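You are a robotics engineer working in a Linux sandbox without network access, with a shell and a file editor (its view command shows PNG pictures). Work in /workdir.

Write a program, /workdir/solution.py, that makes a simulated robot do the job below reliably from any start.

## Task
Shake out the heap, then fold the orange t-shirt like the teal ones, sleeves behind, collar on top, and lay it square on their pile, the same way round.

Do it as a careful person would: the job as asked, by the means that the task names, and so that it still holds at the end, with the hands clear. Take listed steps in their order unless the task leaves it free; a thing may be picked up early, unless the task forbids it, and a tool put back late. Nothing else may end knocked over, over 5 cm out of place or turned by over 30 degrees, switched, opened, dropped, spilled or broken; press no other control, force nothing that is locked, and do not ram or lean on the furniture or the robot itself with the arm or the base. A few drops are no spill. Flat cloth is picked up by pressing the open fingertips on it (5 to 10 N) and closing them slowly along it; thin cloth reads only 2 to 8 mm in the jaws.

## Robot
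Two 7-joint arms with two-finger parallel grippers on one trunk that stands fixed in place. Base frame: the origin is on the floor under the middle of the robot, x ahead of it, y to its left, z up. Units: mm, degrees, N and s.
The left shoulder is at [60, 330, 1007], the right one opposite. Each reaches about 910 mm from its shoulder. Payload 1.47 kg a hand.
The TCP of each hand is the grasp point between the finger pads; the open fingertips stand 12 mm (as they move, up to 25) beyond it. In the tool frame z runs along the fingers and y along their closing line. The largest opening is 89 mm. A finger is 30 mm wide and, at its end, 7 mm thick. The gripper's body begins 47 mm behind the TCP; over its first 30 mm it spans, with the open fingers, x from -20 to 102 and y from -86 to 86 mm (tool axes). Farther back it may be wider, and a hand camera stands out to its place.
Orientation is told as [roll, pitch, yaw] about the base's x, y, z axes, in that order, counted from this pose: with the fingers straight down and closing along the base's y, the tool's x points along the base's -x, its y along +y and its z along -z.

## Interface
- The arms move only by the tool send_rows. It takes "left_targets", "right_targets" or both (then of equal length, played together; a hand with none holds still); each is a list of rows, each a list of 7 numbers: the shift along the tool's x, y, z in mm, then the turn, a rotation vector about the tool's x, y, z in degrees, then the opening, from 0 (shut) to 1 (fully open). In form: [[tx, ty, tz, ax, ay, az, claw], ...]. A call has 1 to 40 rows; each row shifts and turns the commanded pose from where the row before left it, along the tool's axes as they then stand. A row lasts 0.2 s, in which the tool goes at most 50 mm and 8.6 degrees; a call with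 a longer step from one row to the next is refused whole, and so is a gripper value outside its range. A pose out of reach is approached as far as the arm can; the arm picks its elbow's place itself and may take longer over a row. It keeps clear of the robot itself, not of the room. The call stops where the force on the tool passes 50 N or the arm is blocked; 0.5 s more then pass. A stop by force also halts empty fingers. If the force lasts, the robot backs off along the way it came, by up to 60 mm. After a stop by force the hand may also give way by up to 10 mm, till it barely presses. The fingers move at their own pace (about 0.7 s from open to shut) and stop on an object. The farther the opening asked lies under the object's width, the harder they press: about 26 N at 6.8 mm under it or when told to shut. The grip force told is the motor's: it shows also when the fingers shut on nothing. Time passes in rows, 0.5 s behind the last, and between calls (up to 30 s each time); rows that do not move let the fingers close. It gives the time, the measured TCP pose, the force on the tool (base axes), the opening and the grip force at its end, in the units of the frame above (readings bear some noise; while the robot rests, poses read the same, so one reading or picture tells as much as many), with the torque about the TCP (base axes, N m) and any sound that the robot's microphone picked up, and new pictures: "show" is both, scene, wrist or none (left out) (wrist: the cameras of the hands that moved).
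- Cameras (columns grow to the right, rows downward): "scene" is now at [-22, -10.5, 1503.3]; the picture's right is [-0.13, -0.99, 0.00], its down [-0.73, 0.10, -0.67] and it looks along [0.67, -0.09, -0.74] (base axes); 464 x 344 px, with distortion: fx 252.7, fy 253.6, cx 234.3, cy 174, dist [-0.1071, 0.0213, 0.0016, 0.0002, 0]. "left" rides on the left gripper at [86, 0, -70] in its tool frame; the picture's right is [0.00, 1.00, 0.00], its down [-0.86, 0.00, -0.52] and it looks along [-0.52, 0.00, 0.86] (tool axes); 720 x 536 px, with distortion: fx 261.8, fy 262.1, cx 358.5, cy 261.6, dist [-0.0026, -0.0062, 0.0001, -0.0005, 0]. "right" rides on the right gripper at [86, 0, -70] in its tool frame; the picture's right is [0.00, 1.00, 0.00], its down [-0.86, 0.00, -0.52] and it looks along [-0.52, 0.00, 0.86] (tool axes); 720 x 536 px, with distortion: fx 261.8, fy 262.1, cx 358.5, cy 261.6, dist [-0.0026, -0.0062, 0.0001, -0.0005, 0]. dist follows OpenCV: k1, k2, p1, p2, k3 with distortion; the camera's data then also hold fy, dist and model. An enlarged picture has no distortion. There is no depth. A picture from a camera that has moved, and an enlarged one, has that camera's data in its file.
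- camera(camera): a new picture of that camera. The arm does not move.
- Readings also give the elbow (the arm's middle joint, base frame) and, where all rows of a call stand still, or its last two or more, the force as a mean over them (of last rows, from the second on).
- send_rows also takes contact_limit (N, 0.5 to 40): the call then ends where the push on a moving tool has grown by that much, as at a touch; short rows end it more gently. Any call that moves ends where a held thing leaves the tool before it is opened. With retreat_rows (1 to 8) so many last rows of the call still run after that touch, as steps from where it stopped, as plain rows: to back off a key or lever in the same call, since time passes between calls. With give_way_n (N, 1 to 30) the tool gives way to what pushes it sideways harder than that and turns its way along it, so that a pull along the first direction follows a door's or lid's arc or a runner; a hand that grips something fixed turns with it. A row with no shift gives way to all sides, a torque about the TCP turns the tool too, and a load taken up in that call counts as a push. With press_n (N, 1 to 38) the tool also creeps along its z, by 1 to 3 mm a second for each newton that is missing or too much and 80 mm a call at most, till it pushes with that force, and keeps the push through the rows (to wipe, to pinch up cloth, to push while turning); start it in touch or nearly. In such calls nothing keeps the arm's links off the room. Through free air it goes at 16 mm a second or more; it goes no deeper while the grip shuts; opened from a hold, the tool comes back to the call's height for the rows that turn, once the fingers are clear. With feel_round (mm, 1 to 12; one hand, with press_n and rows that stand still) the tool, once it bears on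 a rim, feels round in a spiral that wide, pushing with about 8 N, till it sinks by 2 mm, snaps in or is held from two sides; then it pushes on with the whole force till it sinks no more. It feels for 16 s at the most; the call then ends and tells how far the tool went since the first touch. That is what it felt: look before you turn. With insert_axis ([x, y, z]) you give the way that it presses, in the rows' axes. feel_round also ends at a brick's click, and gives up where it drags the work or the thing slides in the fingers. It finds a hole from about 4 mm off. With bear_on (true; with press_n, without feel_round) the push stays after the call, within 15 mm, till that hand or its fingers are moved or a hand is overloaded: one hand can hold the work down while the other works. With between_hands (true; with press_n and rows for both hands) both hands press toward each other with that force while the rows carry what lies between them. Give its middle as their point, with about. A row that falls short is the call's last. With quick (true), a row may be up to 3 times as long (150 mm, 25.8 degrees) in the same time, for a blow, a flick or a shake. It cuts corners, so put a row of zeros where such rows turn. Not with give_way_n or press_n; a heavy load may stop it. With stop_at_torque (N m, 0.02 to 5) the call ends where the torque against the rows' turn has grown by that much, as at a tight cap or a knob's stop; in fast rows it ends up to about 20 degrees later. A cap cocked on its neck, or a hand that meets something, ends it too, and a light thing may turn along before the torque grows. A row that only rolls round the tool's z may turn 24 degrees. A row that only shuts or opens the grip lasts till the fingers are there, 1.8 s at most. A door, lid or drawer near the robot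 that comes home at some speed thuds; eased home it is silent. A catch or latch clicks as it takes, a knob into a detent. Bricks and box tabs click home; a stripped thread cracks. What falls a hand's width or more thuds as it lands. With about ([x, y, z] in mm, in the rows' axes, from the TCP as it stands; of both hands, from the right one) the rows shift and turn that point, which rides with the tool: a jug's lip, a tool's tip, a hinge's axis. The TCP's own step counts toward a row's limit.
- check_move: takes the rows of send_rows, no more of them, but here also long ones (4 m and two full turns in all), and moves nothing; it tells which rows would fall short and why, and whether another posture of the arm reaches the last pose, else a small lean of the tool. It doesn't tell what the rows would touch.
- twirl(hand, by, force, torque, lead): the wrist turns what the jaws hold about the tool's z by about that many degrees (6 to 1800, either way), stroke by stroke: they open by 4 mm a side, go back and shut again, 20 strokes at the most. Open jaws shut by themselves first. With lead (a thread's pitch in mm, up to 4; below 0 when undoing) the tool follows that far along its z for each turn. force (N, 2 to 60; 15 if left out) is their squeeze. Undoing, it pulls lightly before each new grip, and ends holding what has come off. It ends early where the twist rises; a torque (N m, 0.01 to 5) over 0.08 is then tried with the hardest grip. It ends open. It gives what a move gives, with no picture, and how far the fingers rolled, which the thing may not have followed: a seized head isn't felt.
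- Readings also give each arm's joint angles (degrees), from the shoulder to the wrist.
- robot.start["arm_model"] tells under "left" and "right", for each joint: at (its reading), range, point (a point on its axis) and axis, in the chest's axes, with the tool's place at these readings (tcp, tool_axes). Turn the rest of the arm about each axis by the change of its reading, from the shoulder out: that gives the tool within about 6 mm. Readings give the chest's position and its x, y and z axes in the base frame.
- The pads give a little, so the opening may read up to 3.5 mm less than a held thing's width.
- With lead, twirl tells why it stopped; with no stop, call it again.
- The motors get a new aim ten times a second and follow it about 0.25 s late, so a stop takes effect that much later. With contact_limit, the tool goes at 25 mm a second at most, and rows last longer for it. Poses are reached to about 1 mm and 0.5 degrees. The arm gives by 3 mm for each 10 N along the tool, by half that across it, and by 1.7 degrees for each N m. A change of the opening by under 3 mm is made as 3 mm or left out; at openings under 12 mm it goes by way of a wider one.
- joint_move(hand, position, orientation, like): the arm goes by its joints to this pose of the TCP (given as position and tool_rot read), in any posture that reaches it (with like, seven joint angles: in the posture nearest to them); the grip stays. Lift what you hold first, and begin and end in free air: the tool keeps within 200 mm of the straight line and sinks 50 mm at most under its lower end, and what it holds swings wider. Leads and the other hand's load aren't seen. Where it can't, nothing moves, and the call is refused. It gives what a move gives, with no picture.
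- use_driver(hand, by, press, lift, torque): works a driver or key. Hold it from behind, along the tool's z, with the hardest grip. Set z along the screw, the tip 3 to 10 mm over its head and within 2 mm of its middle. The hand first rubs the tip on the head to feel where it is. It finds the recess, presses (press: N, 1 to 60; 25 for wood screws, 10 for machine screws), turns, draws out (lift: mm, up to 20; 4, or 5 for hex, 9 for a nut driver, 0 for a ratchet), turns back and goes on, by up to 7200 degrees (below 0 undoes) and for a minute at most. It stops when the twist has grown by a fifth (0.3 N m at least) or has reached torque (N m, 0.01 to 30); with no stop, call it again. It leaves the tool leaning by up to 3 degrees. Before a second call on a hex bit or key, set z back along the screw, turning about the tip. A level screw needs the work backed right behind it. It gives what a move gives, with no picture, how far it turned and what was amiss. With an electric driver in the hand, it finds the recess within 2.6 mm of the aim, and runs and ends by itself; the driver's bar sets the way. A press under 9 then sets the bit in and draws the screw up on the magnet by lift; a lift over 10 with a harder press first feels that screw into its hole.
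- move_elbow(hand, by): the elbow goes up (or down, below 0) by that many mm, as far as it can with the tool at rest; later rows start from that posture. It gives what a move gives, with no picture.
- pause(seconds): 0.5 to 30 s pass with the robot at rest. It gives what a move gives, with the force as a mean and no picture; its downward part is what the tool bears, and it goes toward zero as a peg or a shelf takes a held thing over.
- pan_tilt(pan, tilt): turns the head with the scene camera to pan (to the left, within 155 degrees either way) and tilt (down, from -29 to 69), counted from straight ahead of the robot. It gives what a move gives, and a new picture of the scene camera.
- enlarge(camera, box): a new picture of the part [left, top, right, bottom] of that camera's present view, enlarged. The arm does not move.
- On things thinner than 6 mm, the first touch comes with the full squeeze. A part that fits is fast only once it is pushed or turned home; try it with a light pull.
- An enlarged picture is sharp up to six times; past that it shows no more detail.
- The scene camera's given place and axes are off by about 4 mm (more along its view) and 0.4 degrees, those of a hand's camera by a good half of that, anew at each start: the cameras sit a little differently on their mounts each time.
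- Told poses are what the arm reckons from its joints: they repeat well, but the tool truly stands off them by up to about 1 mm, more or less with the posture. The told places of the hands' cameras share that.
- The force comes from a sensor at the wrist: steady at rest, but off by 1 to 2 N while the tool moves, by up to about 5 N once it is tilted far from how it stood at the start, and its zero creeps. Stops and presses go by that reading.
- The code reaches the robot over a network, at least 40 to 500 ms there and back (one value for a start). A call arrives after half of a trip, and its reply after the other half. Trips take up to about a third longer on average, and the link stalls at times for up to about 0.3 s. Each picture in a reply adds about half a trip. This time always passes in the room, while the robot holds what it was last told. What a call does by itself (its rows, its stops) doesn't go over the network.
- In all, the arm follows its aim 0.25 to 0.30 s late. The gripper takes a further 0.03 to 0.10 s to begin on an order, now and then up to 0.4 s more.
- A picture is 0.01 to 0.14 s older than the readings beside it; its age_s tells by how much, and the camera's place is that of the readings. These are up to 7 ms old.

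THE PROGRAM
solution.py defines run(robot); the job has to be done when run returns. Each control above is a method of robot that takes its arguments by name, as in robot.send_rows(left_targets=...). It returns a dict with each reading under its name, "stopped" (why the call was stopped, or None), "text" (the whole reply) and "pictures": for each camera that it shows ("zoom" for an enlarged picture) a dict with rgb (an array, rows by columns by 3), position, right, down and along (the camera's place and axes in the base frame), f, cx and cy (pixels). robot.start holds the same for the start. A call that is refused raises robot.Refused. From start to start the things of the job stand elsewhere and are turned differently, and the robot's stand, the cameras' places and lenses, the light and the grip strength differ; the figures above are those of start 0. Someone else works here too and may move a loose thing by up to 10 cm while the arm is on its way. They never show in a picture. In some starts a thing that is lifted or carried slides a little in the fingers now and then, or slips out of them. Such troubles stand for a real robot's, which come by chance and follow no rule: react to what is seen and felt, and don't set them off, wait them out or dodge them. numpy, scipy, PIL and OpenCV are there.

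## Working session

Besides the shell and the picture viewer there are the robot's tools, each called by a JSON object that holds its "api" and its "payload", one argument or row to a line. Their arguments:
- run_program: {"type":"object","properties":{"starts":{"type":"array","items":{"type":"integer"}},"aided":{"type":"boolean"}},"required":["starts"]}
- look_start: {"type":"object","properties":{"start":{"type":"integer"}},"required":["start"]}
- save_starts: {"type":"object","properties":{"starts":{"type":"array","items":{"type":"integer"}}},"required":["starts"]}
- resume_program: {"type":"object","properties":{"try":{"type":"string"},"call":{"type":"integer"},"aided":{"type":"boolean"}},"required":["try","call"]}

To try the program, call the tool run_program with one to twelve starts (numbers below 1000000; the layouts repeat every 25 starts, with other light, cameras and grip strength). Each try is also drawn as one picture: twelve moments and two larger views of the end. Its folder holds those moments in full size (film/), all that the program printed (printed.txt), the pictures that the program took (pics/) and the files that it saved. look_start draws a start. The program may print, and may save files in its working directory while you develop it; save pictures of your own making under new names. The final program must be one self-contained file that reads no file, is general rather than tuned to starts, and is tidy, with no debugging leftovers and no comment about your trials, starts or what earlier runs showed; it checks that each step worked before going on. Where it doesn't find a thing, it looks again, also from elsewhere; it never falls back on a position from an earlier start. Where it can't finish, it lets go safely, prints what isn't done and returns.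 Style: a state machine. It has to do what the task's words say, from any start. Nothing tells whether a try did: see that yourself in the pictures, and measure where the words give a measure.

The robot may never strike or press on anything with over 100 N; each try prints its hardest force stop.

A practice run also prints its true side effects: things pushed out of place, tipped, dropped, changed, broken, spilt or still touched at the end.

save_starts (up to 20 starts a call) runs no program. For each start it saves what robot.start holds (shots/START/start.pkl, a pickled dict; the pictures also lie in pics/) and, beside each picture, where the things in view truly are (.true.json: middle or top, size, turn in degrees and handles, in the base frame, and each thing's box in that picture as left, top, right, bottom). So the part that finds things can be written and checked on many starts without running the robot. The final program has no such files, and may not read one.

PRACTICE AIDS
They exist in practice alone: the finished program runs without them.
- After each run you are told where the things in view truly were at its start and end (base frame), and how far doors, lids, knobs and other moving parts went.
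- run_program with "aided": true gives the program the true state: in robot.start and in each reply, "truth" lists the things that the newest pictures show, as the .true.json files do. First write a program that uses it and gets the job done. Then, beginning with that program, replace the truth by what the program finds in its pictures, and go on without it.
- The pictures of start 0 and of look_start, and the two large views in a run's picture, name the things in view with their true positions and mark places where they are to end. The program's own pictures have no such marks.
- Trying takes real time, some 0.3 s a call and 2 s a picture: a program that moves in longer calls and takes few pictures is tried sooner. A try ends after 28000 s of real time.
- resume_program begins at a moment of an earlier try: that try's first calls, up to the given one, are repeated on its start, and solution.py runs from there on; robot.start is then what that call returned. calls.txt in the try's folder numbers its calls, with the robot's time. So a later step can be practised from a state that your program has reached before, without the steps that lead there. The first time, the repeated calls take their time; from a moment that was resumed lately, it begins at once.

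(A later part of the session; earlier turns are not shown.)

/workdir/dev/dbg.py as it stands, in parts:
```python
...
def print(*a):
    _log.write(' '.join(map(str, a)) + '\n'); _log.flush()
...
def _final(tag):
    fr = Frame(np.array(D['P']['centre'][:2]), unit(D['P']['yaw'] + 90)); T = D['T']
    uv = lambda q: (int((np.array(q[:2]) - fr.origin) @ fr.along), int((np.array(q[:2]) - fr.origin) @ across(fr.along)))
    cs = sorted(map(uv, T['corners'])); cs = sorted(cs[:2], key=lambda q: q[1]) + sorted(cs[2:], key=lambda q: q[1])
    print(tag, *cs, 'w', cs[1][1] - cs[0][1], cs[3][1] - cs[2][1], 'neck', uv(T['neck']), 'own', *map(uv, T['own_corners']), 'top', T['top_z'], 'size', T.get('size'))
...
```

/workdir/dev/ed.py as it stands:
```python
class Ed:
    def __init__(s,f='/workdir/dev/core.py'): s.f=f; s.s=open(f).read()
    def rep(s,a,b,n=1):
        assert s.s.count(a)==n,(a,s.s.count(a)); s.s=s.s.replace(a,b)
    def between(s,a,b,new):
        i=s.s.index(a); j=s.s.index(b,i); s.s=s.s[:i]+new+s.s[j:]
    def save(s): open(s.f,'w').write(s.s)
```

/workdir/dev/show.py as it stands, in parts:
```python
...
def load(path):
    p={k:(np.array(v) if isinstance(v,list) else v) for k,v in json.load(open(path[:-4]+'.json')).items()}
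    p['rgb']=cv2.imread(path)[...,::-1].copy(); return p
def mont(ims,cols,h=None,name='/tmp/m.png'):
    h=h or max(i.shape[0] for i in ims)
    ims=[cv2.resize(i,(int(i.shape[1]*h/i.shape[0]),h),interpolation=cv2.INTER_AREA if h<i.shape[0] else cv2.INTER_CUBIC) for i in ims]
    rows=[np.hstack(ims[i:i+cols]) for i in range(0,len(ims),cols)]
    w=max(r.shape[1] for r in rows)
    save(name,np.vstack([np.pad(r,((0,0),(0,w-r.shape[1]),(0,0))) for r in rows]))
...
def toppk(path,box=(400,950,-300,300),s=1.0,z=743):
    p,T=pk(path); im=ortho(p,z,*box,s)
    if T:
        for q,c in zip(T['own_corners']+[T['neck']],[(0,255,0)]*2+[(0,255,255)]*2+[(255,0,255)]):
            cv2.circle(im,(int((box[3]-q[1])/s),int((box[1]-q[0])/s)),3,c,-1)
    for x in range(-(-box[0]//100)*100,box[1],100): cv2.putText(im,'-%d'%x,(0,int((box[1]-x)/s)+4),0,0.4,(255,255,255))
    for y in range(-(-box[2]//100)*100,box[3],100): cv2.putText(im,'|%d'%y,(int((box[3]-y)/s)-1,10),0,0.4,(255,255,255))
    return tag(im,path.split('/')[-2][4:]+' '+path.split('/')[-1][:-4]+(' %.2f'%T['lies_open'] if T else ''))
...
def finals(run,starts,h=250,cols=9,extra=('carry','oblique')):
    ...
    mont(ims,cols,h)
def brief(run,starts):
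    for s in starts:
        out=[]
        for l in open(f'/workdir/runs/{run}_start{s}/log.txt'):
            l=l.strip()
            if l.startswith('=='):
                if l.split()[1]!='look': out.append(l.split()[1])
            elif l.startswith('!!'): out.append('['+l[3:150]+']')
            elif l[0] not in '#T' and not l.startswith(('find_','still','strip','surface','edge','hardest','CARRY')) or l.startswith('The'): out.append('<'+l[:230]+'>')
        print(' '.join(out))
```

```bash
cd /workdir; cd dev; python3 - <<'E'
from ed import Ed
e=Ed('/workdir/dev/show.py')
e.between("def brief(run,starts):","        print(' '.join(out))","""def brief(run,starts):
    for s in starts:
        out=[]; n=0
        for l in open(f'/workdir/runs/{run}_start{s}/log.txt'):
            l=l.strip()
            if l.startswith('=='):
                if l.split()[1]!='look': out.append(l.split()[1])
            elif l.startswith('!!'):
                n+=1
                l=l[3:].replace('hand out of reach, approached as far as the arm can: ','').replace('the arm would meet the other arm','MEET')
                if n<4: out.append(l[:110])
            elif l[0] not in '#T' and not l.startswith(('find_','still','strip','surface','edge','hardest','CARRY')) or l.startswith('The'): out.append('<'+l[:230]+'>')
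        if n>3: out.append('(%d !!)'%n)
""")
e.save()
E
python3 -c "
from show import *
S=[39,25,35,47,30,37,27,32,40,38,33,45]
brief('015',S)
finals('015',S,h=230)"; cd ..; grep -h TRACE runs/015_start39/log.txt runs/015_start47/log.txt | cut -c1-100
```

```text
<39 {'trace': 1, 'STACK_ROLL': 8.0, 'pat': 1}> survey shake_out spread tuck tuck tuck ['the right forearm leant on something, up to 42 N', 'stopped in row 11 (right hand): the arm was blocked (for <look: stopped in row 11 (right hand): the arm was blocked (forearm on something outside); the commanded pose is now the measured one> recover ['right row 1', 'the right forearm leant on something, up to 11 N'] stack inspect <FINAL (-104, -77) (-97, 86) (79, -119) (72, 145) w 163 264 neck (84, -6) own (40, 93) (36, -75) (47, -13) (62, 67) top 827.0 size None> <Not done: the shirt is not square on the pile (58 mm off).> <PATTED (-105, -75) (-97, 87) (78, -120) (72, 145) w 162 265 neck (84, -6) own (40, 93) (36, -75) (46, -13) (62, 67) top 827.0 size None>
<25 {'SINK': 9.0}> survey shake_out spread tuck tuck stack inspect <FINAL (-110, -83) (-110, 82) (101, -126) (109, 97) w 165 223 neck (119, -3) own (52, 56) (26, -95) (49, -46) (32, 9) top 817.0 size None> <Not done: the shirt is not square on the pile (34 mm off).>
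<35 {'STACK_ROLL': 8.0, 'SINK': 9.0}> survey shake_out spread tuck tuck stack inspect <FINAL (-101, -96) (-117, 85) (89, -145) (105, 97) w 181 242 neck (117, -5) own (50, 97) (13, -93) (34, -95) (73, 13) top 818.0 size None> <Not done: the shirt is not square on the pile (44 mm off).>
<47 {'trace': 1, 'STACK_ROLL': 8.0, 'SINK': 9.0}> survey shake_out spread tuck tuck stack inspect <FINAL (-117, -83) (-111, 86) (74, -129) (84, 114) w 169 243 neck (85, -10) own (70, 69) (1, -96) (31, -87) (40, 13) top 818.0 size None> <Not done: the shirt is not square on the pile (32 mm off).>
<30 {'pat': 1}> survey shake_out spread tuck tuck stack inspect <FINAL (-106, -89) (-109, 87) (98, -110) (102, 89) w 176 199 neck (106, -2) own (49, 32) (52, -91) (55, -46) (19, -1) top 818.0 size None> <Not done: the shirt is not square on the pile (24 mm off).> <PATTED (-106, -90) (-109, 87) (98, -110) (102, 89) w 177 199 neck (106, -2) own (49, 32) (52, -91) (55, -46) (19, -1) top 818.0 size None>
<37 {'STACK_ROLL': 8.0}> survey shake_out spread tuck tuck stack inspect <FINAL (-115, -87) (-112, 84) (83, -139) (94, 117) w 171 256 neck (120, 1) own (49, 51) (9, -97) (56, -81) (52, 19) top 815.0 size None> <Not done: the shirt is not square on the pile (30 mm off).>
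<27 {'STACK_ROLL': 8.0, 'pat': 1}> survey shake_out spread spread tuck ['left row 8 (row 8: MEET; short by 12.0 mm and 0.0 degrees)'] tuck ['the right forearm leant on something, up to 70 N', 'hardest press of base, trunk or arm so far: 69 N', 'stop <look: stopped in row 9 (right hand): the arm was blocked (forearm on something outside); the commanded pose is now the measured one> recover ['right row 1', 'the right forearm leant on something, up to 32 N', 'hardest press of base, trunk or arm so fa <recover: stopped in row 8 (right hand): the arm was blocked (forearm on something outside); the commanded pose is now the measured one> recover <recover: stopped in row 4 (right hand): the arm was blocked (forearm on something outside); the commanded pose is now the measured one> recover tuck stack inspect <FINAL (-108, -95) (-114, 93) (80, -96) (85, 122) w 188 218 neck (96, 24) own (70, 82) (32, -74) (42, -23) (40, 25) top 827.0 size None> <Not done: the shirt is not square on the pile (34 mm off).> <PATTED (-105, -97) (-114, 93) (80, -96) (91, 115) w 190 211 neck (96, 24) own (70, 82) (32, -74) (42, -23) (40, 26) top 826.0 size None> (38 !!)
<32 {'SINK': 9.0}> survey shake_out spread tuck tuck tuck stack inspect <FINAL (-108, -95) (-115, 93) (103, -95) (92, 117) w 188 212 neck (116, 14) own (47, 120) (39, -90) (44, -11) (44, 26) top 819.0 size None> <Not done: the shirt is not square on the pile (26 mm off).>
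<40 {'SINK': 9.0, 'pat': 1}> survey shake_out spread tuck tuck stack inspect <FINAL (-118, -86) (-114, 91) (84, -128) (110, 95) w 177 223 neck (102, -3) own (52, 40) (13, -94) (34, -97) (33, -2) top 819.0 size None> <Not done: the shirt is not square on the pile (32 mm off).> <PATTED (-117, -86) (-114, 91) (85, -128) (110, 95) w 177 223 neck (102, -3) own (52, 40) (13, -94) (34, -97) (33, -2) top 819.0 size None>
<38 {'STACK_ROLL': 8.0, 'SINK': 9.0}> survey shake_out spread spread tuck ['left row 6 (row 6: MEET; short by 12.0 mm and 0.0 degrees)'] tuck tuck ['right row 7 (row 7: the arm is stretched; short by 20.0 mm and 1.0 degrees)'] ['left row 1 (row 1: MEET; short by 20.0 mm and 0.0 degrees)'] <look: the arms cannot go that way> recover <recover: the arms cannot go that way> recover <recover: the arms cannot go that way> recover <recover: the arms cannot go that way> recover <recover: the arms cannot go that way> recover <recover: the arms cannot go that way> recover <recover: the arms cannot go that way> recover <recover: the arms cannot go that way> recover <recover: the arms cannot go that way> recover <recover: the arms cannot go that way> recover <recover: the arms cannot go that way> recover <recover: the arms cannot go that way> recover <recover: the arms cannot go that way> recover <recover: the arms cannot go that way> recover <recover: the arms cannot go that way> recover <recover: the arms cannot go that way> recover <recover: the arms cannot go that way> <Not done: the shirt is shaken out, but not folded or on the pile.> (95 !!)
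<33 {'pat': 1}> survey shake_out spread tuck tuck stack inspect <FINAL (-103, -89) (-117, 84) (98, -106) (90, 112) w 173 218 neck (114, 10) own (53, 66) (38, -82) (55, -14) (49, 22) top 821.0 size None> <Not done: the shirt is not square on the pile (24 mm off).> <PATTED (-102, -89) (-117, 84) (98, -106) (90, 112) w 173 218 neck (115, 10) own (53, 66) (38, -82) (55, -14) (49, 22) top 821.0 size None>
<45 {}> survey shake_out spread tuck tuck stack inspect <FINAL (-114, -85) (-104, 91) (87, -122) (94, 105) w 176 227 neck (99, 0) own (49, 41) (8, -73) (46, -76) (30, 19) top 822.0 size None> <Not done: the shirt is not square on the pile (23 mm off).>
TRACE left [496, 32, 860] [[460, 155, 750], [482, 19, 798], [819, -28, 743], [784, 228, 748]]
TRACE left [497, 47, 875] [[461, 155, 750], [484, 35, 813], [820, 6, 744], [784, 228, 748]]
TRACE left [496, 23, 848] [[461, 156, 749], [482, 9, 787], [818, 4, 741], [784, 228, 748]]
TRACE left [495, -2, 819] [[461, 156, 749], [480, -18, 758], [817, 4, 741], [784, 228, 748]]
TRACE left [494, -23, 796] [[461, 156, 749], [479, -37, 742], [817, 4, 741], [784, 228, 748]]
TRACE left [493, -41, 778] [[461, 156, 749], [481, -41, 742], [817, 4, 741], [784, 228, 748]]
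TRACE left [494, -58, 765] [[461, 156, 749], [486, -49, 741], [816, 4, 741], [784, 228, 748]]
TRACE left [495, -72, 759] [[461, 157, 749], [487, -59, 741], [815, 1, 741], [783, 227, 748]]
TRACE left [498, -81, 755] [[459, 149, 750], [489, -66, 741], [815, -2, 741], [782, 224, 749]]
TRACE right [485, -34, 860] [[455, -8, 813], [494, -60, 742], [816, -2, 741], [777, 40, 754]]
TRACE right [485, -50, 875] [[457, -20, 830], [495, -60, 742], [816, -2, 741], [784, 15, 758]]
TRACE right [485, -23, 847] [[455, 0, 799], [495, -60, 742], [816, -2, 741], [783, 15, 756]]
TRACE right [485, 1, 818] [[455, 22, 768], [495, -60, 742], [816, -2, 741], [783, 15, 754]]
TRACE right [487, 24, 794] [[456, 30, 742], [495, -59, 742], [816, -2, 741], [784, 15, 752]]
TRACE right [487, 42, 776] [[455, 29, 741], [495, -60, 742], [816, -2, 741], [785, 16, 750]]
TRACE right [489, 58, 763] [[455, 30, 742], [495, -60, 742], [816, -2, 741], [786, 17, 750]]
TRACE right [491, 73, 757] [[455, 35, 742], [495, -59, 742], [816, -1, 741], [787, 18, 750]]
TRACE right [494, 81, 753] [[456, 43, 742], [496, -58, 742], [817, 1, 741], [787, 19, 750]]
TRACE left [496, 20, 857] [[467, 35, 742], [498, 11, 795], [834, 27, 741], [795, 46, 751]]
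TRACE left [496, 39, 877] [[467, 35, 742], [497, 28, 815], [837, 24, 749], [795, 43, 750]]
TRACE left [496, 14, 848] [[467, 36, 742], [498, 3, 786], [828, 12, 741], [795, 40, 747]]
TRACE left [497, -11, 819] [[467, 35, 742], [499, -17, 759], [828, 12, 741], [796, 40, 747]]
TRACE left [498, -32, 796] [[467, 35, 742], [498, -18, 744], [827, 12, 741], [796, 41, 747]]
TRACE left [499, -50, 779] [[467, 35, 742], [498, -18, 745], [827, 12, 741], [796, 40, 747]]
TRACE left [500, -67, 766] [[467, 35, 742], [498, -26, 742], [826, 9, 741], [796, 37, 748]]
TRACE left [502, -81, 760] [[468, 35, 742], [499, -36, 742], [826, 7, 741], [796, 36, 748]]
TRACE left [503, -86, 758] [[468, 35, 742], [499, -40, 742], [826, 2, 741], [796, 29, 750]]
TRACE left [505, -89, 755] [[469, 34, 742], [499, -43, 742], [825, -1, 741], [796, 26, 750]]
TRACE left [469, 44, 860] [[439, 155, 752], [455, 21, 811], [786, -25, 742], [741, 245, 741]]
TRACE left [469, 59, 875] [[441, 155, 753], [457, 38, 824], [783, 9, 741], [741, 245, 741]]
TRACE left [469, 34, 848] [[441, 155, 753], [455, 10, 799], [783, 4, 741], [741, 245, 741]]
TRACE left [469, 8, 821] [[441, 155, 753], [456, -16, 771], [783, 4, 741], [741, 245, 741]]
TRACE left [471, -17, 800] [[441, 155, 753], [457, -33, 750], [782, 4, 741], [741, 245, 741]]
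TRACE left [472, -45, 785] [[441, 155, 752], [455, -40, 747], [782, 4, 741], [741, 245, 741]]
TRACE left [474, -62, 771] [[440, 156, 752], [455, -46, 744], [782, 4, 741], [741, 245, 741]]
TRACE left [476, -75, 758] [[437, 148, 752], [455, -53, 742], [782, 3, 741], [741, 241, 741]]
TRACE left [478, -81, 752] [[436, 143, 752], [456, -57, 742], [783, 2, 741], [743, 239, 741]]
TRACE right [474, -27, 860] [[442, -9, 808], [458, -57, 742], [785, 3, 741], [773, 60, 745]]
TRACE right [475, -43, 875] [[443, -29, 821], [459, -56, 742], [785, 3, 741], [771, 30, 757]]
TRACE right [475, -17, 848] [[442, -5, 793], [460, -56, 742], [785, 3, 741], [772, 30, 760]]
TRACE right [474, 7, 821] [[442, 18, 765], [460, -55, 742], [785, 3, 741], [772, 30, 758]]
TRACE right [474, 33, 800] [[441, 37, 745], [460, -55, 742], [784, 3, 741], [772, 31, 754]]
TRACE right [472, 61, 785] [[441, 37, 742], [460, -55, 742], [784, 3, 741], [771, 32, 753]]
TRACE right [474, 78, 772] [[441, 44, 740], [461, -54, 742], [784, 4, 741], [771, 33, 752]]
TRACE right [476, 92, 758] [[441, 51, 739], [461, -54, 742], [785, 6, 741], [771, 35, 752]]
TRACE right [478, 97, 753] [[441, 54, 740], [460, -53, 742], [785, 6, 741], [770, 36, 753]]
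```

View /tmp/m.png

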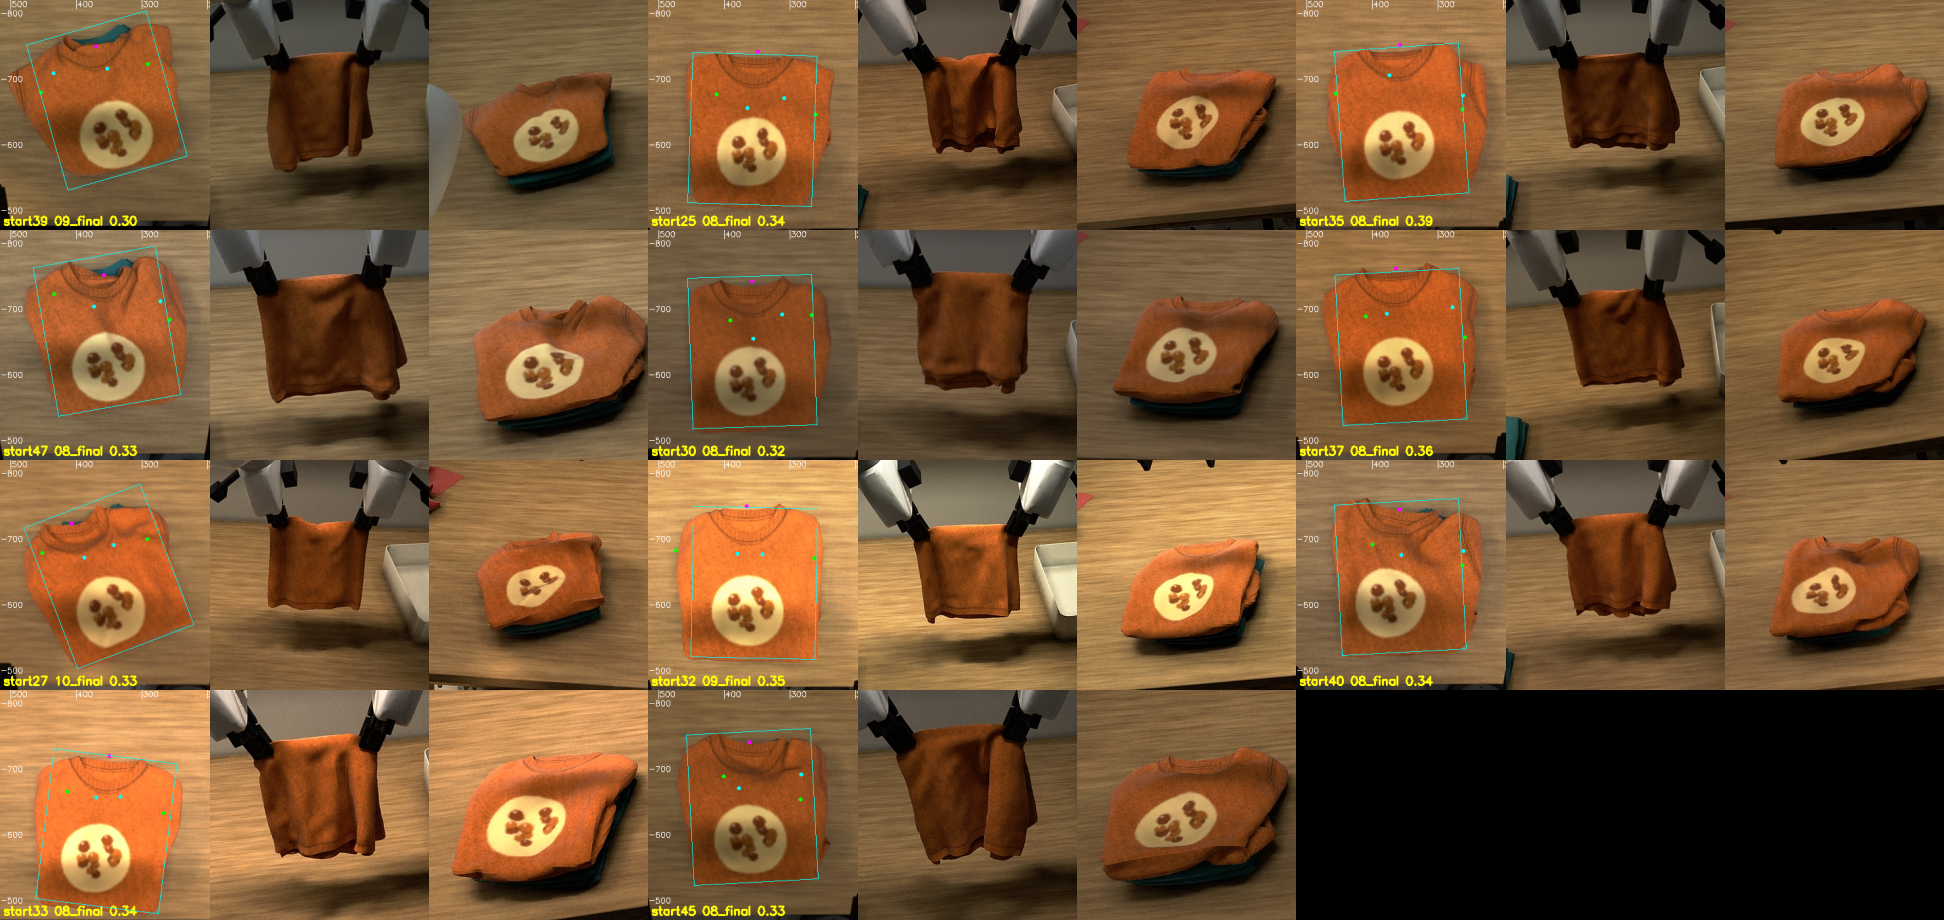

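```bash
cd /workdir; for s in 39 27 38; do echo "--- $s"; grep -v '^     T\|TRACE\|still\|find_' runs/015_start$s/log.txt | sed -n '/== tuck/,$p' | grep -v 'pinch<' | cut -c1-200 | sed 's/F\[[^]]*\]//g' | head -30; done
```

```text
--- 39
== tuck table 739.3011042261514
#44 take<tuck t=103.2 w=535 l [496, -78, 814] op31.6  e238 | r [870, -95, 814] op31.3  e-228
#49 release<tuck t=126.3 w=673 l [498, -101, 844] op26.9  e235 | r [882, -116, 839] op26.9  e-247
== look table 739.3011042261514
#50 pictures_from<pictures_from<look t=130.4 w=677 l [609, 50, 1149] op88.7  e270 | r [530, -210, 912] op36.0  e-316
   strip [-97, -96, -91, -88, -84, -81, -79, -79, -80, -81, -83, -87, -90] [153, 155, 157, 159, 161, 163, 165, 168, 223, 242, 225, 203, 159]
== tuck table 739.3011042261514
#52 take<tuck t=134.6 w=685 l [863, 65, 814] op30.8  e237 | r [490, 81, 814] op29.9  e-242
#57 release<tuck t=157.0 w=839 l [877, 86, 841] op26.4  e286 | r [496, 101, 842] op26.0  e-242
== look table 739.3011042261514
#58 pictures_from<pictures_from<look t=161.0 w=844 l [611, 51, 1150] op88.4  e293 | r [530, -210, 909] op35.2  e-315
   strip [-89, -91, -91, -91, -90, -91, -91, -93, -96, -99, -102, -107, -109] [98, 95, 91, 87, 82, 79, 76, 73, 72, 71, 70, 69, 72]
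== tuck table 739.3011042261514
#60 take<tuck t=165.9 w=849 l [502, -90, 815] op31.6  e265 | r [885, -75, 813] op32.0  e-230
#65 release<tuck t=189.7 w=1005 l [506, -110, 845] op26.0  e257 | r [899, -103, 837] op26.4  e-310
== look table 739.3011042261514
#66 pictures_from<pictures_from<look t=192.6 w=1009 l [561, 71, 1023] op68.0  e299 | r [715, -155, 901] op32.5  e-386
  !! ['the right forearm leant on something, up to 42 N', 'stopped in row 11 (right hand): the arm was blocked (forearm on something outside); the commanded pose is now the measured one']
look: stopped in row 11 (right hand): the arm was blocked (forearm on something outside); the commanded pose is now the measured one
== recover table 739.3011042261514
#67 raise_elbows<recover t=194.2 w=1010 l [560, 70, 1020] op68.0  e299 | r [715, -155, 902] op32.5  e-317
  !! ['right hand out of reach, approached as far as the arm can: row 1', 'the right forearm leant on something, up to 11 N']
#68 recover t=196.0 w=1012 l [529, 210, 910] op36.0  e325 | r [531, -211, 909] op35.5  e-322
== look table 739.3011042261514
#69 pictures_from<pictures_from<look t=198.1 w=1016 l [610, 50, 1148] op88.4  e287 | r [530, -209, 910] op35.5  e-322
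   strip [-97, -94, -91, -89, -87, -88, -88, -90, -91, -92, -96, -99, -104] [94, 92, 91, 91, 90, 88, 86, 84, 83, 81, 81, 80, 79]
== stack table 739.3011042261514
#71 take<take_fold<stack t=202.8 w=1023 l [682, 63, 832] op40.0  e284 | r [683, -82, 830] op38.4  e-274
#76 stack t=213.4 w=1075 l [749, 64, 1047] op4.1  e280 | r [751, -80, 1043] op4.1  e-275
   CARRY [[715.0, 102.0, 838.0], [744.0, -60.0, 867.0], [733.0, -8.0, 884.0], [730.0, 57.0, 873.0]]
--- 27
== tuck table 740.2007615372088
#55 take<tuck t=145.8 w=716 l [490, -66, 815] op30.8  e248 | r [858, -71, 814] op31.2  e-221
#60 tuck t=155.9 w=769 l [491, 40, 852] op2.9  e293 | r [878, 44, 859] op3.1  e-160
  !! ['left hand out of reach, approached as far as the arm can: row 8 (row 8: the arm would meet the other arm; short by 12.0 mm and 0.0 degrees)']
#61 tuck t=159.9 w=798 l [494, -96, 758] op2.9  e215 | r [873, -99, 758] op3.1  e-253
#62 release<tuck t=162.4 w=813 l [495, -116, 848] op26.8  e233 | r [873, -118, 847] op27.1  e-269
== look table 740.2007615372088
#63 pictures_from<pictures_from<look t=166.1 w=817 l [609, 50, 1151] op88.8  e275 | r [530, -209, 911] op34.8  e-322
   strip [-87, -89, -90, -90, -90, -90, -91, -93, -93, -95, -96, -97, -94] [156, 156, 157, 158, 159, 160, 161, 160, 202, 231, 220, 192, 155]
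== tuck table 740.2007615372088
#65 take<tuck t=171.5 w=824 l [862, 61, 814] op30.8  e238 | r [488, 57, 815] op31.9  e-157
#70 tuck t=185.1 w=902 l [874, 86, 753] op3.1  e244 | r [490, 85, 754] op3.1  e-113
#71 release<tuck t=187.5 w=917 l [875, 107, 842] op26.8  e261 | r [489, 105, 843] op26.4  e-159
== look table 740.2007615372088
#72 pictures_from<pictures_from<look t=189.9 w=920 l [824, 95, 936] op54.8  e268 | r [494, -110, 892] op29.2  e-386
  !! ['the right forearm leant on something, up to 70 N', 'hardest press of base, trunk or arm so far: 69 N', 'stopped in row 9 (right hand): the arm was blocked (forearm on something outside); the co
look: stopped in row 9 (right hand): the arm was blocked (forearm on something outside); the commanded pose is now the measured one
== recover table 740.2007615372088
#73 raise_elbows<recover t=191.4 w=921 l [825, 96, 940] op54.8  e268 | r [494, -111, 892] op29.2  e-368
  !! ['right hand out of reach, approached as far as the arm can: row 1', 'the right forearm leant on something, up to 32 N', 'hardest press of base, trunk or arm so far: 69 N']
#74 recover t=194.4 w=923 l [616, 178, 919] op35.5  e316 | r [521, -183, 907] op35.2  e-369
  !! ['the right forearm leant on something, up to 54 N', 'hardest press of base, trunk or arm so far: 69 N', 'stopped in row 8 (right hand): the arm was blocked (forearm on something outside); the co
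recover: stopped in row 8 (right hand): the arm was blocked (forearm on something outside); the commanded pose is now the measured one
== recover table 740.2007615372088
#75 raise_elbows<recover t=195.6 w=924 l [616, 178, 919] op35.5  e316 | r [521, -183, 907] op35.2  e-336
  !! ['right hand out of reach, approached as far as the arm can: row 1', 'hardest press of base, trunk or arm so far: 69 N']
#76 recover t=198.2 w=927 l [548, 202, 912] op35.5  e318 | r [530, -205, 911] op35.2  e-370
  !! ['the right forearm leant on something, up to 31 N', 'hardest press of base, trunk or arm so far: 69 N', 'stopped in row 4 (right hand): the arm was blocked (forearm on something outside); the co
recover: stopped in row 4 (right hand): the arm was blocked (forearm on something outside); the commanded pose is now the measured one
== recover table 740.2007615372088
--- 38
== tuck table 739.7009899991137
#54 take<tuck t=133.1 w=658 l [479, -57, 814] op31.3  e258 | r [865, -62, 814] op30.9  e-214
#59 tuck t=142.8 w=713 l [480, 16, 821] op3.1  e285 | r [884, 23, 828] op2.7  e-177
  !! ['left hand out of reach, approached as far as the arm can: row 6 (row 6: the arm would meet the other arm; short by 12.0 mm and 0.0 degrees)']
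#60 tuck t=145.0 w=728 l [484, -74, 757] op3.1  e231 | r [881, -74, 760] op2.7  e-238
#61 release<tuck t=147.4 w=740 l [485, -94, 847] op26.9  e247 | r [880, -94, 849] op26.5  e-253
== look table 739.7009899991137
#62 pictures_from<pictures_from<look t=151.0 w=745 l [610, 50, 1150] op88.4  e273 | r [529, -209, 909] op35.3  e-320
   strip [-95, -92, -89, -86, -85, -84, -84, -83, -82, -84, -97, -84, -84] [155, 155, 156, 156, 156, 158, 160, 161, 210, 217, 211, 199, 164]
== tuck table 739.7009899991137
#64 take<tuck t=155.5 w=751 l [870, 84, 814] op31.3  e249 | r [489, 93, 813] op32.3  e-253
#69 tuck t=168.5 w=835 l [886, 93, 754] op2.7  e275 | r [493, 103, 755] op3.1  e-230
#70 release<tuck t=170.7 w=849 l [886, 113, 839] op27.3  e296 | r [494, 123, 843] op26.0  e-244
== look table 739.7009899991137
#71 pictures_from<pictures_from<look t=174.9 w=855 l [613, 50, 1152] op88.4  e290 | r [528, -210, 911] op35.3  e-320
   strip [-95, -95, -94, -94, -93, -94, -95, -96, -96, -104, -125, -96, -97] [100, 97, 95, 93, 90, 89, 86, 85, 84, 84, 85, 88, 89]
== tuck table 739.7009899991137
#73 take<tuck t=179.2 w=862 l [484, -60, 813] op30.9  e144 | r [881, -60, 817] op31.9  e-231
#78 tuck t=188.8 w=921 l [486, 29, 838] op3.6  e187 | r [902, 18, 819] op3.1  e-208
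  !! ['right hand out of reach, approached as far as the arm can: row 7 (row 7: the arm is stretched; short by 20.0 mm and 1.0 degrees)']
#79 tuck t=189.7 w=927 l [486, 6, 820] op3.6  e165 | r [905, -4, 809] op3.1  e-258
  !! ['left hand out of reach, approached as far as the arm can: row 1 (row 1: the arm would meet the other arm; short by 20.0 mm and 0.0 degrees)']
#80 tuck t=191.2 w=938 l [490, -73, 759] op3.6  e105 | r [902, -73, 762] op3.1  e-318
#81 release<tuck t=193.6 w=952 l [489, -87, 761] op26.5  e103 | r [905, -80, 763] op27.3  e-320
  !! ['right hand out of reach, approached as far as the arm can: row 5 (row 5: joint 4 at its end (1 is at the shoulder); short by 7.0 mm and 0.0 degrees)']
#82 release<tuck t=194.4 w=957 l [489, -88, 763] op26.5  e103 | r [905, -81, 763] op27.3  e-321
  !! ['right hand out of reach, approached as far as the arm can: row 1 (row 1: joint 4 at its end (1 is at the shoulder); short by 7.0 mm and 0.0 degrees)']
#83 release<tuck t=195.3 w=963 l [489, -93, 762] op26.5  e101 | r [905, -83, 763] op27.3  e-323
  !! ['right hand out of reach, approached as far as the arm can: row 1 (row 1: joint 4 at its end (1 is at the shoulder); short by 11.0 mm and 0.0 degrees)']
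#84 release<tuck t=196.3 w=969 l [490, -93, 805] op26.5  e125 | r [906, -84, 766] op27.3  e-323
```

```bash
cd /workdir/dev; python3 -c "
from show import *
ims=[]
for s in [39,25,35,47,30,37,27,32,40,38,33,45]:
    fs=sorted(glob.glob(f'/workdir/runs/015_start{s}/*_tuck.pkl'))
    ims.append(toppk(fs[0],(430,910,-150,150))); ims.append(toppk(fs[min(1,len(fs)-1)],(430,910,-150,150)))
mont(ims,8,380)"; cd ..; for s in 39 25 35 47 30 37 27 32 40 38 33 45; do grep -h strip runs/015_start$s/log.txt | sed -n 3p; done; ls runs/015_start27 runs/015_start27/pics | head -70 | tr '\n' ' '
```

```text
   strip [-89, -91, -91, -91, -90, -91, -91, -93, -96, -99, -102, -107, -109] [98, 95, 91, 87, 82, 79, 76, 73, 72, 71, 70, 69, 72]
   strip [-87, -87, -88, -88, -87, -88, -88, -89, -88, -91, -93, -95, -100] [93, 91, 88, 85, 83, 81, 80, 79, 79, 78, 81, 82, 83]
   strip [-86, -90, -93, -93, -92, -91, -89, -88, -86, -86, -88, -89, -92] [90, 94, 92, 90, 89, 90, 88, 88, 88, 87, 88, 91, 101]
   strip [-105, -96, -94, -94, -93, -93, -92, -92, -93, -94, -95, -95, -98] [99, 97, 94, 93, 90, 88, 87, 86, 86, 84, 81, 81, 84]
   strip [-92, -93, -94, -93, -92, -91, -92, -92, -92, -92, -94, -95, -93] [94, 96, 93, 91, 90, 89, 87, 86, 85, 85, 87, 87, 94]
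   strip [-88, -90, -88, -88, -87, -86, -87, -87, -88, -89, -91, -91, -92] [93, 91, 88, 87, 86, 87, 86, 85, 85, 86, 87, 88, 90]
   strip [-85, -92, -95, -97, -99, -103, -106, -110, -112, -116, -117, -119, -123] [102, 99, 96, 93, 90, 88, 86, 82, 81, 80, 80, 82, 83]
   strip [-96, -95, -95, -96, -97, -99, -101, -102, -103, -105, -107, -110, -113] [105, 101, 96, 93, 90, 87, 85, 82, 81, 81, 81, 82, 84]
   strip [-84, -90, -93, -96, -97, -98, -100, -100, -100, -103, -104, -105, -107] [97, 96, 94, 92, 89, 87, 84, 82, 81, 79, 81, 84, 87]
   strip [-95, -95, -94, -94, -93, -94, -95, -96, -96, -104, -125, -96, -97] [100, 97, 95, 93, 90, 89, 86, 85, 84, 84, 85, 88, 89]
   strip [-87, -89, -91, -93, -94, -94, -94, -94, -92, -92, -94, -96, -95] [91, 93, 92, 89, 86, 83, 82, 81, 80, 81, 81, 82, 86]
   strip [-88, -86, -87, -91, -93, -95, -95, -95, -95, -95, -96, -98, -100] [95, 93, 90, 87, 83, 82, 80, 79, 79, 80, 80, 81, 82]
runs/015_start27: 01_survey.pkl 02_survey.pkl 03_shake_out.pkl 04_spread.pkl 05_spread.pkl 06_tuck.pkl 07_recover.pkl 08_tuck.pkl 09_carry.pkl 10_final.pkl 11_second.pkl 12_oblique.pkl 13_patted.pkl calls.txt film film.png log.txt pics printed.txt solution.py  runs/015_start27/pics: 000_left.json 000_left.png 000_right.json 000_right.png 000_scene.json 000_scene.png 004_left.json 004_left.png 004_right.json 004_right.png 005_zoom.json 005_zoom.png 006_left.json 006_left.png 006_right.json 006_right.png 008_zoom.json 008_zoom.png 010_right.json 010_right.png 018_left.json 018_left.png 030_scene.json 030_scene.png 034_left.json 034_left.png 034_right.json 034_right.png 035_zoom.json 035_zoom.png 037_left.json 037_left.png 037_right.json 037_right.png 047_scene.json 047_scene.png 051_left.json 051_left.png 051_right.json 051_right.png 053_zoom.json 053_zoom.png 054_left.json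 054_left.png 054_right.json 054_right.png 064_scene.json 
```

View /tmp/m.png

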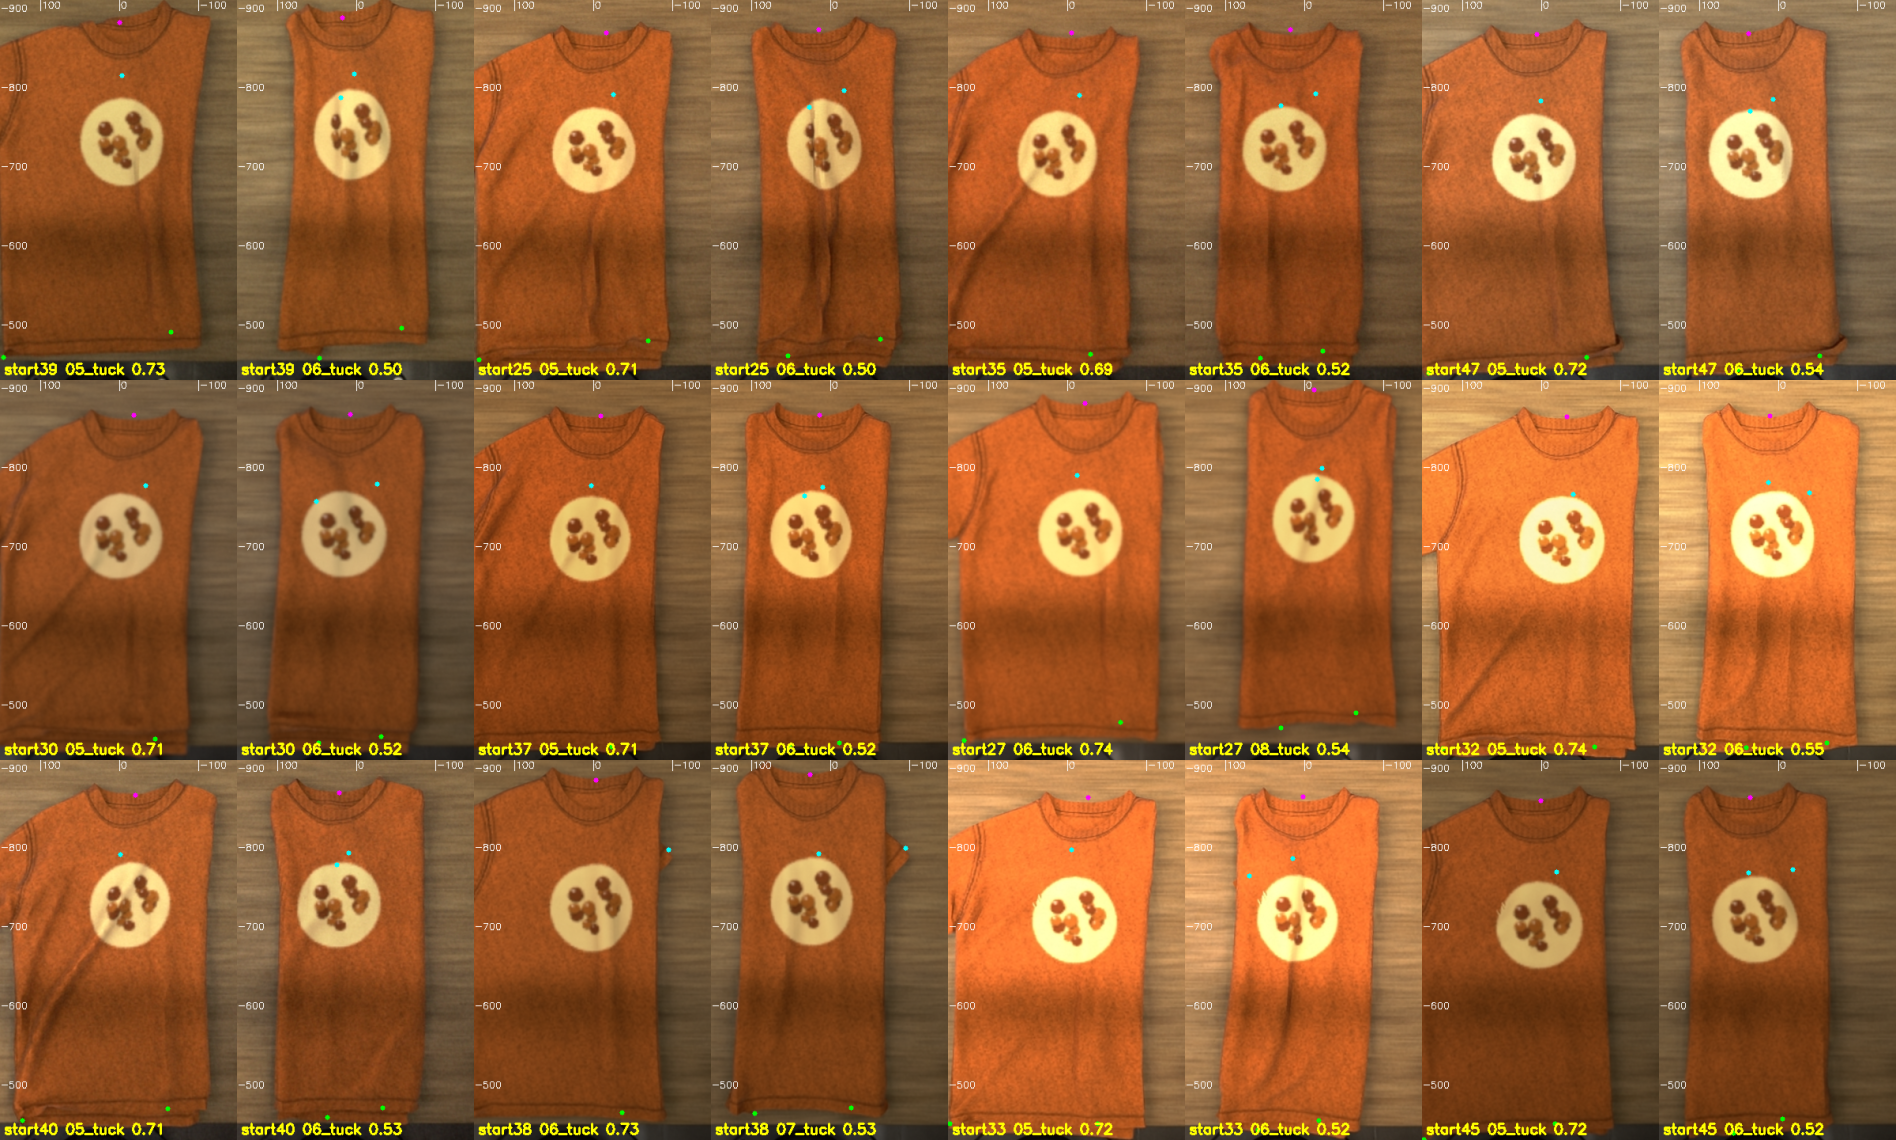

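```bash
cd /workdir; cat > /tmp/a.py <<'E'
import re,glob,pickle,numpy as np
for run in ('012','013','015'):
  for d in sorted(glob.glob(f'/workdir/runs/{run}_start*')):
    L=open(d+'/log.txt').read().split('\n')
    i=[k for k,l in enumerate(L) if re.match(r'#\d+ stack ',l)]
    if not i: continue
    i=i[0]; p=[l for l in L[:i] if 'pinch<take<take_fold' in l or 'pinch<take<stack' in l][-1]
    g=lambda l:(re.findall(r'op([\d.]+)',l),re.findall(r'[lr] (\[[^]]*\])',l),re.findall(r'F(\[[^]]*\])',l))
    t=[l for l in L if l.startswith('TRIAL')]
    f=glob.glob(d+'/*_final.pkl')
    if t: r=t[0].split('|')[1][:24]
    elif f:
        D=pickle.load(open(f[0],'rb')); P=D['P']; a=np.radians(P['yaw']+90); u=np.array([np.cos(a),np.sin(a)]); v=np.array([-u[1],u[0]])
        c=sorted((int((np.array(q[:2])-P['centre'][:2])@u),int((np.array(q[:2])-P['centre'][:2])@v)) for q in D['T']['corners']); r=sorted(c[2:],key=lambda q:q[1])
    st=[l for l in L if 'strip' in l]; lo,hi=map(eval,re.findall(r'\[[^]]*\]',st[-1])) if st else ([0]*13,[0]*13)
    ys=[eval(x)[1] for x in g(p)[1]]
    V=re.findall(r"'STACK_(\w+)': ([\d.]+)",L[0].split(']')[-1])
    print(d[-11:].split('/')[-1],'op R,L',g(p)[0][::-1],g(L[i])[0][::-1],'gap',ys[0]-ys[1],'mid',lo[5],hi[5],'sh',lo[-1],hi[-1],'Fy',[eval(x)[1] for x in g(L[i])[2]],r,V)
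E
python3 /tmp/a.py
```

```text
012_start0 op R,L ['4.0', '4.8'] ['4.0', '4.8'] gap 89 mid -99 82 sh -112 92 Fy [-0.7, -0.1] [(81, -101), (88, 111)] []
012_start10 op R,L ['3.6', '3.2'] ['3.6', '2.9'] gap 108 mid -98 97 sh -97 96 Fy [0.6, -0.2] [(60, -113), (90, 121)] [('ROLL', '30.0')]
012_start12 op R,L ['3.6', '4.0'] ['3.6', '3.6'] gap 89 mid -89 86 sh -98 94 Fy [0.5, -0.4] [(68, -97), (77, 123)] [('PULL', '0.0')]
012_start14 op R,L ['4.8', '6.8'] ['4.4', '6.4'] gap 84 mid -91 83 sh -100 82 Fy [0.5, 0.1] [(52, -118), (91, 97)] [('PULL', '14.0')]
012_start15 op R,L ['3.7', '6.9'] ['3.7', '6.0'] gap 95 mid -93 91 sh -94 89 Fy [-0.5, -0.5] [(67, -113), (103, 96)] []
012_start2 op R,L ['5.2', '5.2'] ['4.8', '4.4'] gap 107 mid -96 93 sh -108 96 Fy [-0.3, 1.5] [(62, -125), (73, 136)] []
012_start20 op R,L ['4.8', '6.1'] ['4.0', '4.5'] gap 49 mid -92 86 sh -97 89 Fy [0.1, 0.6] [(84, -101), (95, 87)] [('INSET', '48.0'), ('LEAN', '18.0'), ('ROLL', '18.0')]
012_start22 op R,L ['6.8', '6.8'] ['6.8', '6.4'] gap 62 mid -92 89 sh -95 94 Fy [-1.0, 1.1] [(54, -73), (70, 99)] [('INSET', '42.0'), ('LEAN', '15.0'), ('ROLL', '30.0')]
012_start5 op R,L ['4.7', '5.2'] ['4.4', '4.7'] gap 130 mid -89 91 sh -89 96 Fy [0.2, -0.7] [(97, -113), (96, 101)] [('INSET', '15.0'), ('LEAN', '8.0'), ('ROLL', '8.0')]
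012_start7 op R,L ['3.5', '5.9'] ['3.2', '5.1'] gap 61 mid -91 88 sh -86 93 Fy [-1.6, 2.1] [(92, -95), (94, 107)] [('INSET', '42.0'), ('LEAN', '15.0'), ('ROLL', '15.0')]
012_start8 op R,L ['4.0', '6.0'] ['4.0', '4.5'] gap 124 mid -87 88 sh -93 91 Fy [0.1, 0.5] [(104, -94), (92, 102)] [('INSET', '15.0'), ('LEAN', '8.0'), ('ROLL', '30.0')]
013_start0 op R,L ['4.8', '6.4'] ['4.4', '5.2'] gap 140 mid -93 93 sh -101 98 Fy [-0.8, -0.2]  (88, -126) (89, 100) w  []
013_start1 op R,L ['3.6', '4.0'] ['3.6', '3.6'] gap 142 mid -97 91 sh -108 94 Fy [0.7, 0.2] [(98, -97), (80, 138)] [('ROLL', '26.0')]
013_start10 op R,L ['3.6', '6.0'] ['3.6', '4.8'] gap 150 mid -98 97 sh -106 92 Fy [0.5, -0.6] [(93, -106), (95, 113)] []
013_start12 op R,L ['5.1', '4.8'] ['4.4', '4.8'] gap 141 mid -93 94 sh -97 99 Fy [0.8, -0.6]  (102, -99) (80, 102) w  []
013_start14 op R,L ['3.5', '4.8'] ['3.5', '4.8'] gap 142 mid -98 89 sh -105 92 Fy [0.0, -0.2]  (72, -100) (75, 100) w  []
013_start15 op R,L ['3.7', '6.4'] ['3.2', '3.9'] gap 146 mid -97 94 sh -92 95 Fy [-0.2, -0.3]  (100, -110) (90, 108) w []
013_start2 op R,L ['4.8', '6.8'] ['4.8', '6.0'] gap 137 mid -91 91 sh -99 93 Fy [0.0, 1.6]  (92, -89) (74, 107) w 1 []
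013_start20 op R,L ['6.1', '4.8'] ['4.5', '4.5'] gap 137 mid -92 91 sh -98 94 Fy [-0.2, 0.2]  (96, -96) (95, 95) w 19 []
013_start22 op R,L ['4.0', '6.4'] ['4.0', '6.0'] gap 135 mid -91 90 sh -101 94 Fy [-0.1, 0.3]  (91, -89) (74, 92) w 18 []
013_start5 op R,L ['3.1', '6.0'] ['2.9', '6.0'] gap 152 mid -101 92 sh -103 91 Fy [-0.3, -0.5]  (84, -143) (73, 130) w  [('INSET', '7.0')]
013_start7 op R,L ['4.9', '4.1'] ['4.3', '4.1'] gap 140 mid -93 91 sh -105 104 Fy [0.1, 0.1]  (101, -119) (97, 91) w  []
013_start8 op R,L ['4.5', '4.5'] ['4.0', '4.5'] gap 154 mid -98 91 sh -95 94 Fy [0.0, 0.6]  (102, -108) (94, 102) w [('INSET', '7.0')]
015_start25 op R,L ['3.6', '4.8'] ['3.6', '4.3'] gap 132 mid -88 81 sh -100 83 Fy [0.1, 0.2] [(101, -126), (109, 97)] []
015_start27 op R,L ['3.6', '5.2'] ['3.6', '4.8'] gap 148 mid -94 92 sh -101 86 Fy [-0.1, 1.6] [(80, -96), (85, 122)] [('ROLL', '8.0')]
015_start30 op R,L ['4.4', '6.1'] ['4.4', '4.8'] gap 141 mid -91 89 sh -93 94 Fy [-0.1, -0.1] [(98, -110), (102, 89)] []
015_start32 op R,L ['3.1', '6.2'] ['3.1', '5.5'] gap 160 mid -101 96 sh -93 90 Fy [-0.2, 0.1] [(103, -95), (92, 117)] []
015_start33 op R,L ['6.5', '5.6'] ['4.7', '4.7'] gap 140 mid -94 83 sh -95 86 Fy [-0.5, 0.2] [(98, -106), (90, 112)] []
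015_start35 op R,L ['3.6', '6.5'] ['3.1', '4.8'] gap 139 mid -91 90 sh -92 101 Fy [-0.7, -0.3] [(89, -145), (105, 97)] [('ROLL', '8.0')]
015_start37 op R,L ['3.7', '4.8'] ['3.7', '4.8'] gap 137 mid -86 87 sh -92 90 Fy [0.0, -0.2] [(83, -139), (94, 117)] [('ROLL', '8.0')]
015_start39 op R,L ['4.4', '4.4'] ['4.1', '4.1'] gap 137 mid -88 88 sh -104 79 Fy [-0.1, -0.3] [(79, -119), (72, 145)] [('ROLL', '8.0')]
015_start40 op R,L ['4.1', '6.4'] ['4.1', '5.2'] gap 147 mid -98 87 sh -107 87 Fy [-0.6, 0.1] [(84, -128), (110, 95)] []
015_start45 op R,L ['4.0', '4.4'] ['3.2', '4.0'] gap 137 mid -95 82 sh -100 82 Fy [-1.6, 1.3] [(87, -122), (94, 105)] []
015_start47 op R,L ['4.0', '4.0'] ['3.5', '3.5'] gap 143 mid -93 88 sh -98 84 Fy [0.3, -0.7] [(74, -129), (84, 114)] [('ROLL', '8.0')]
```

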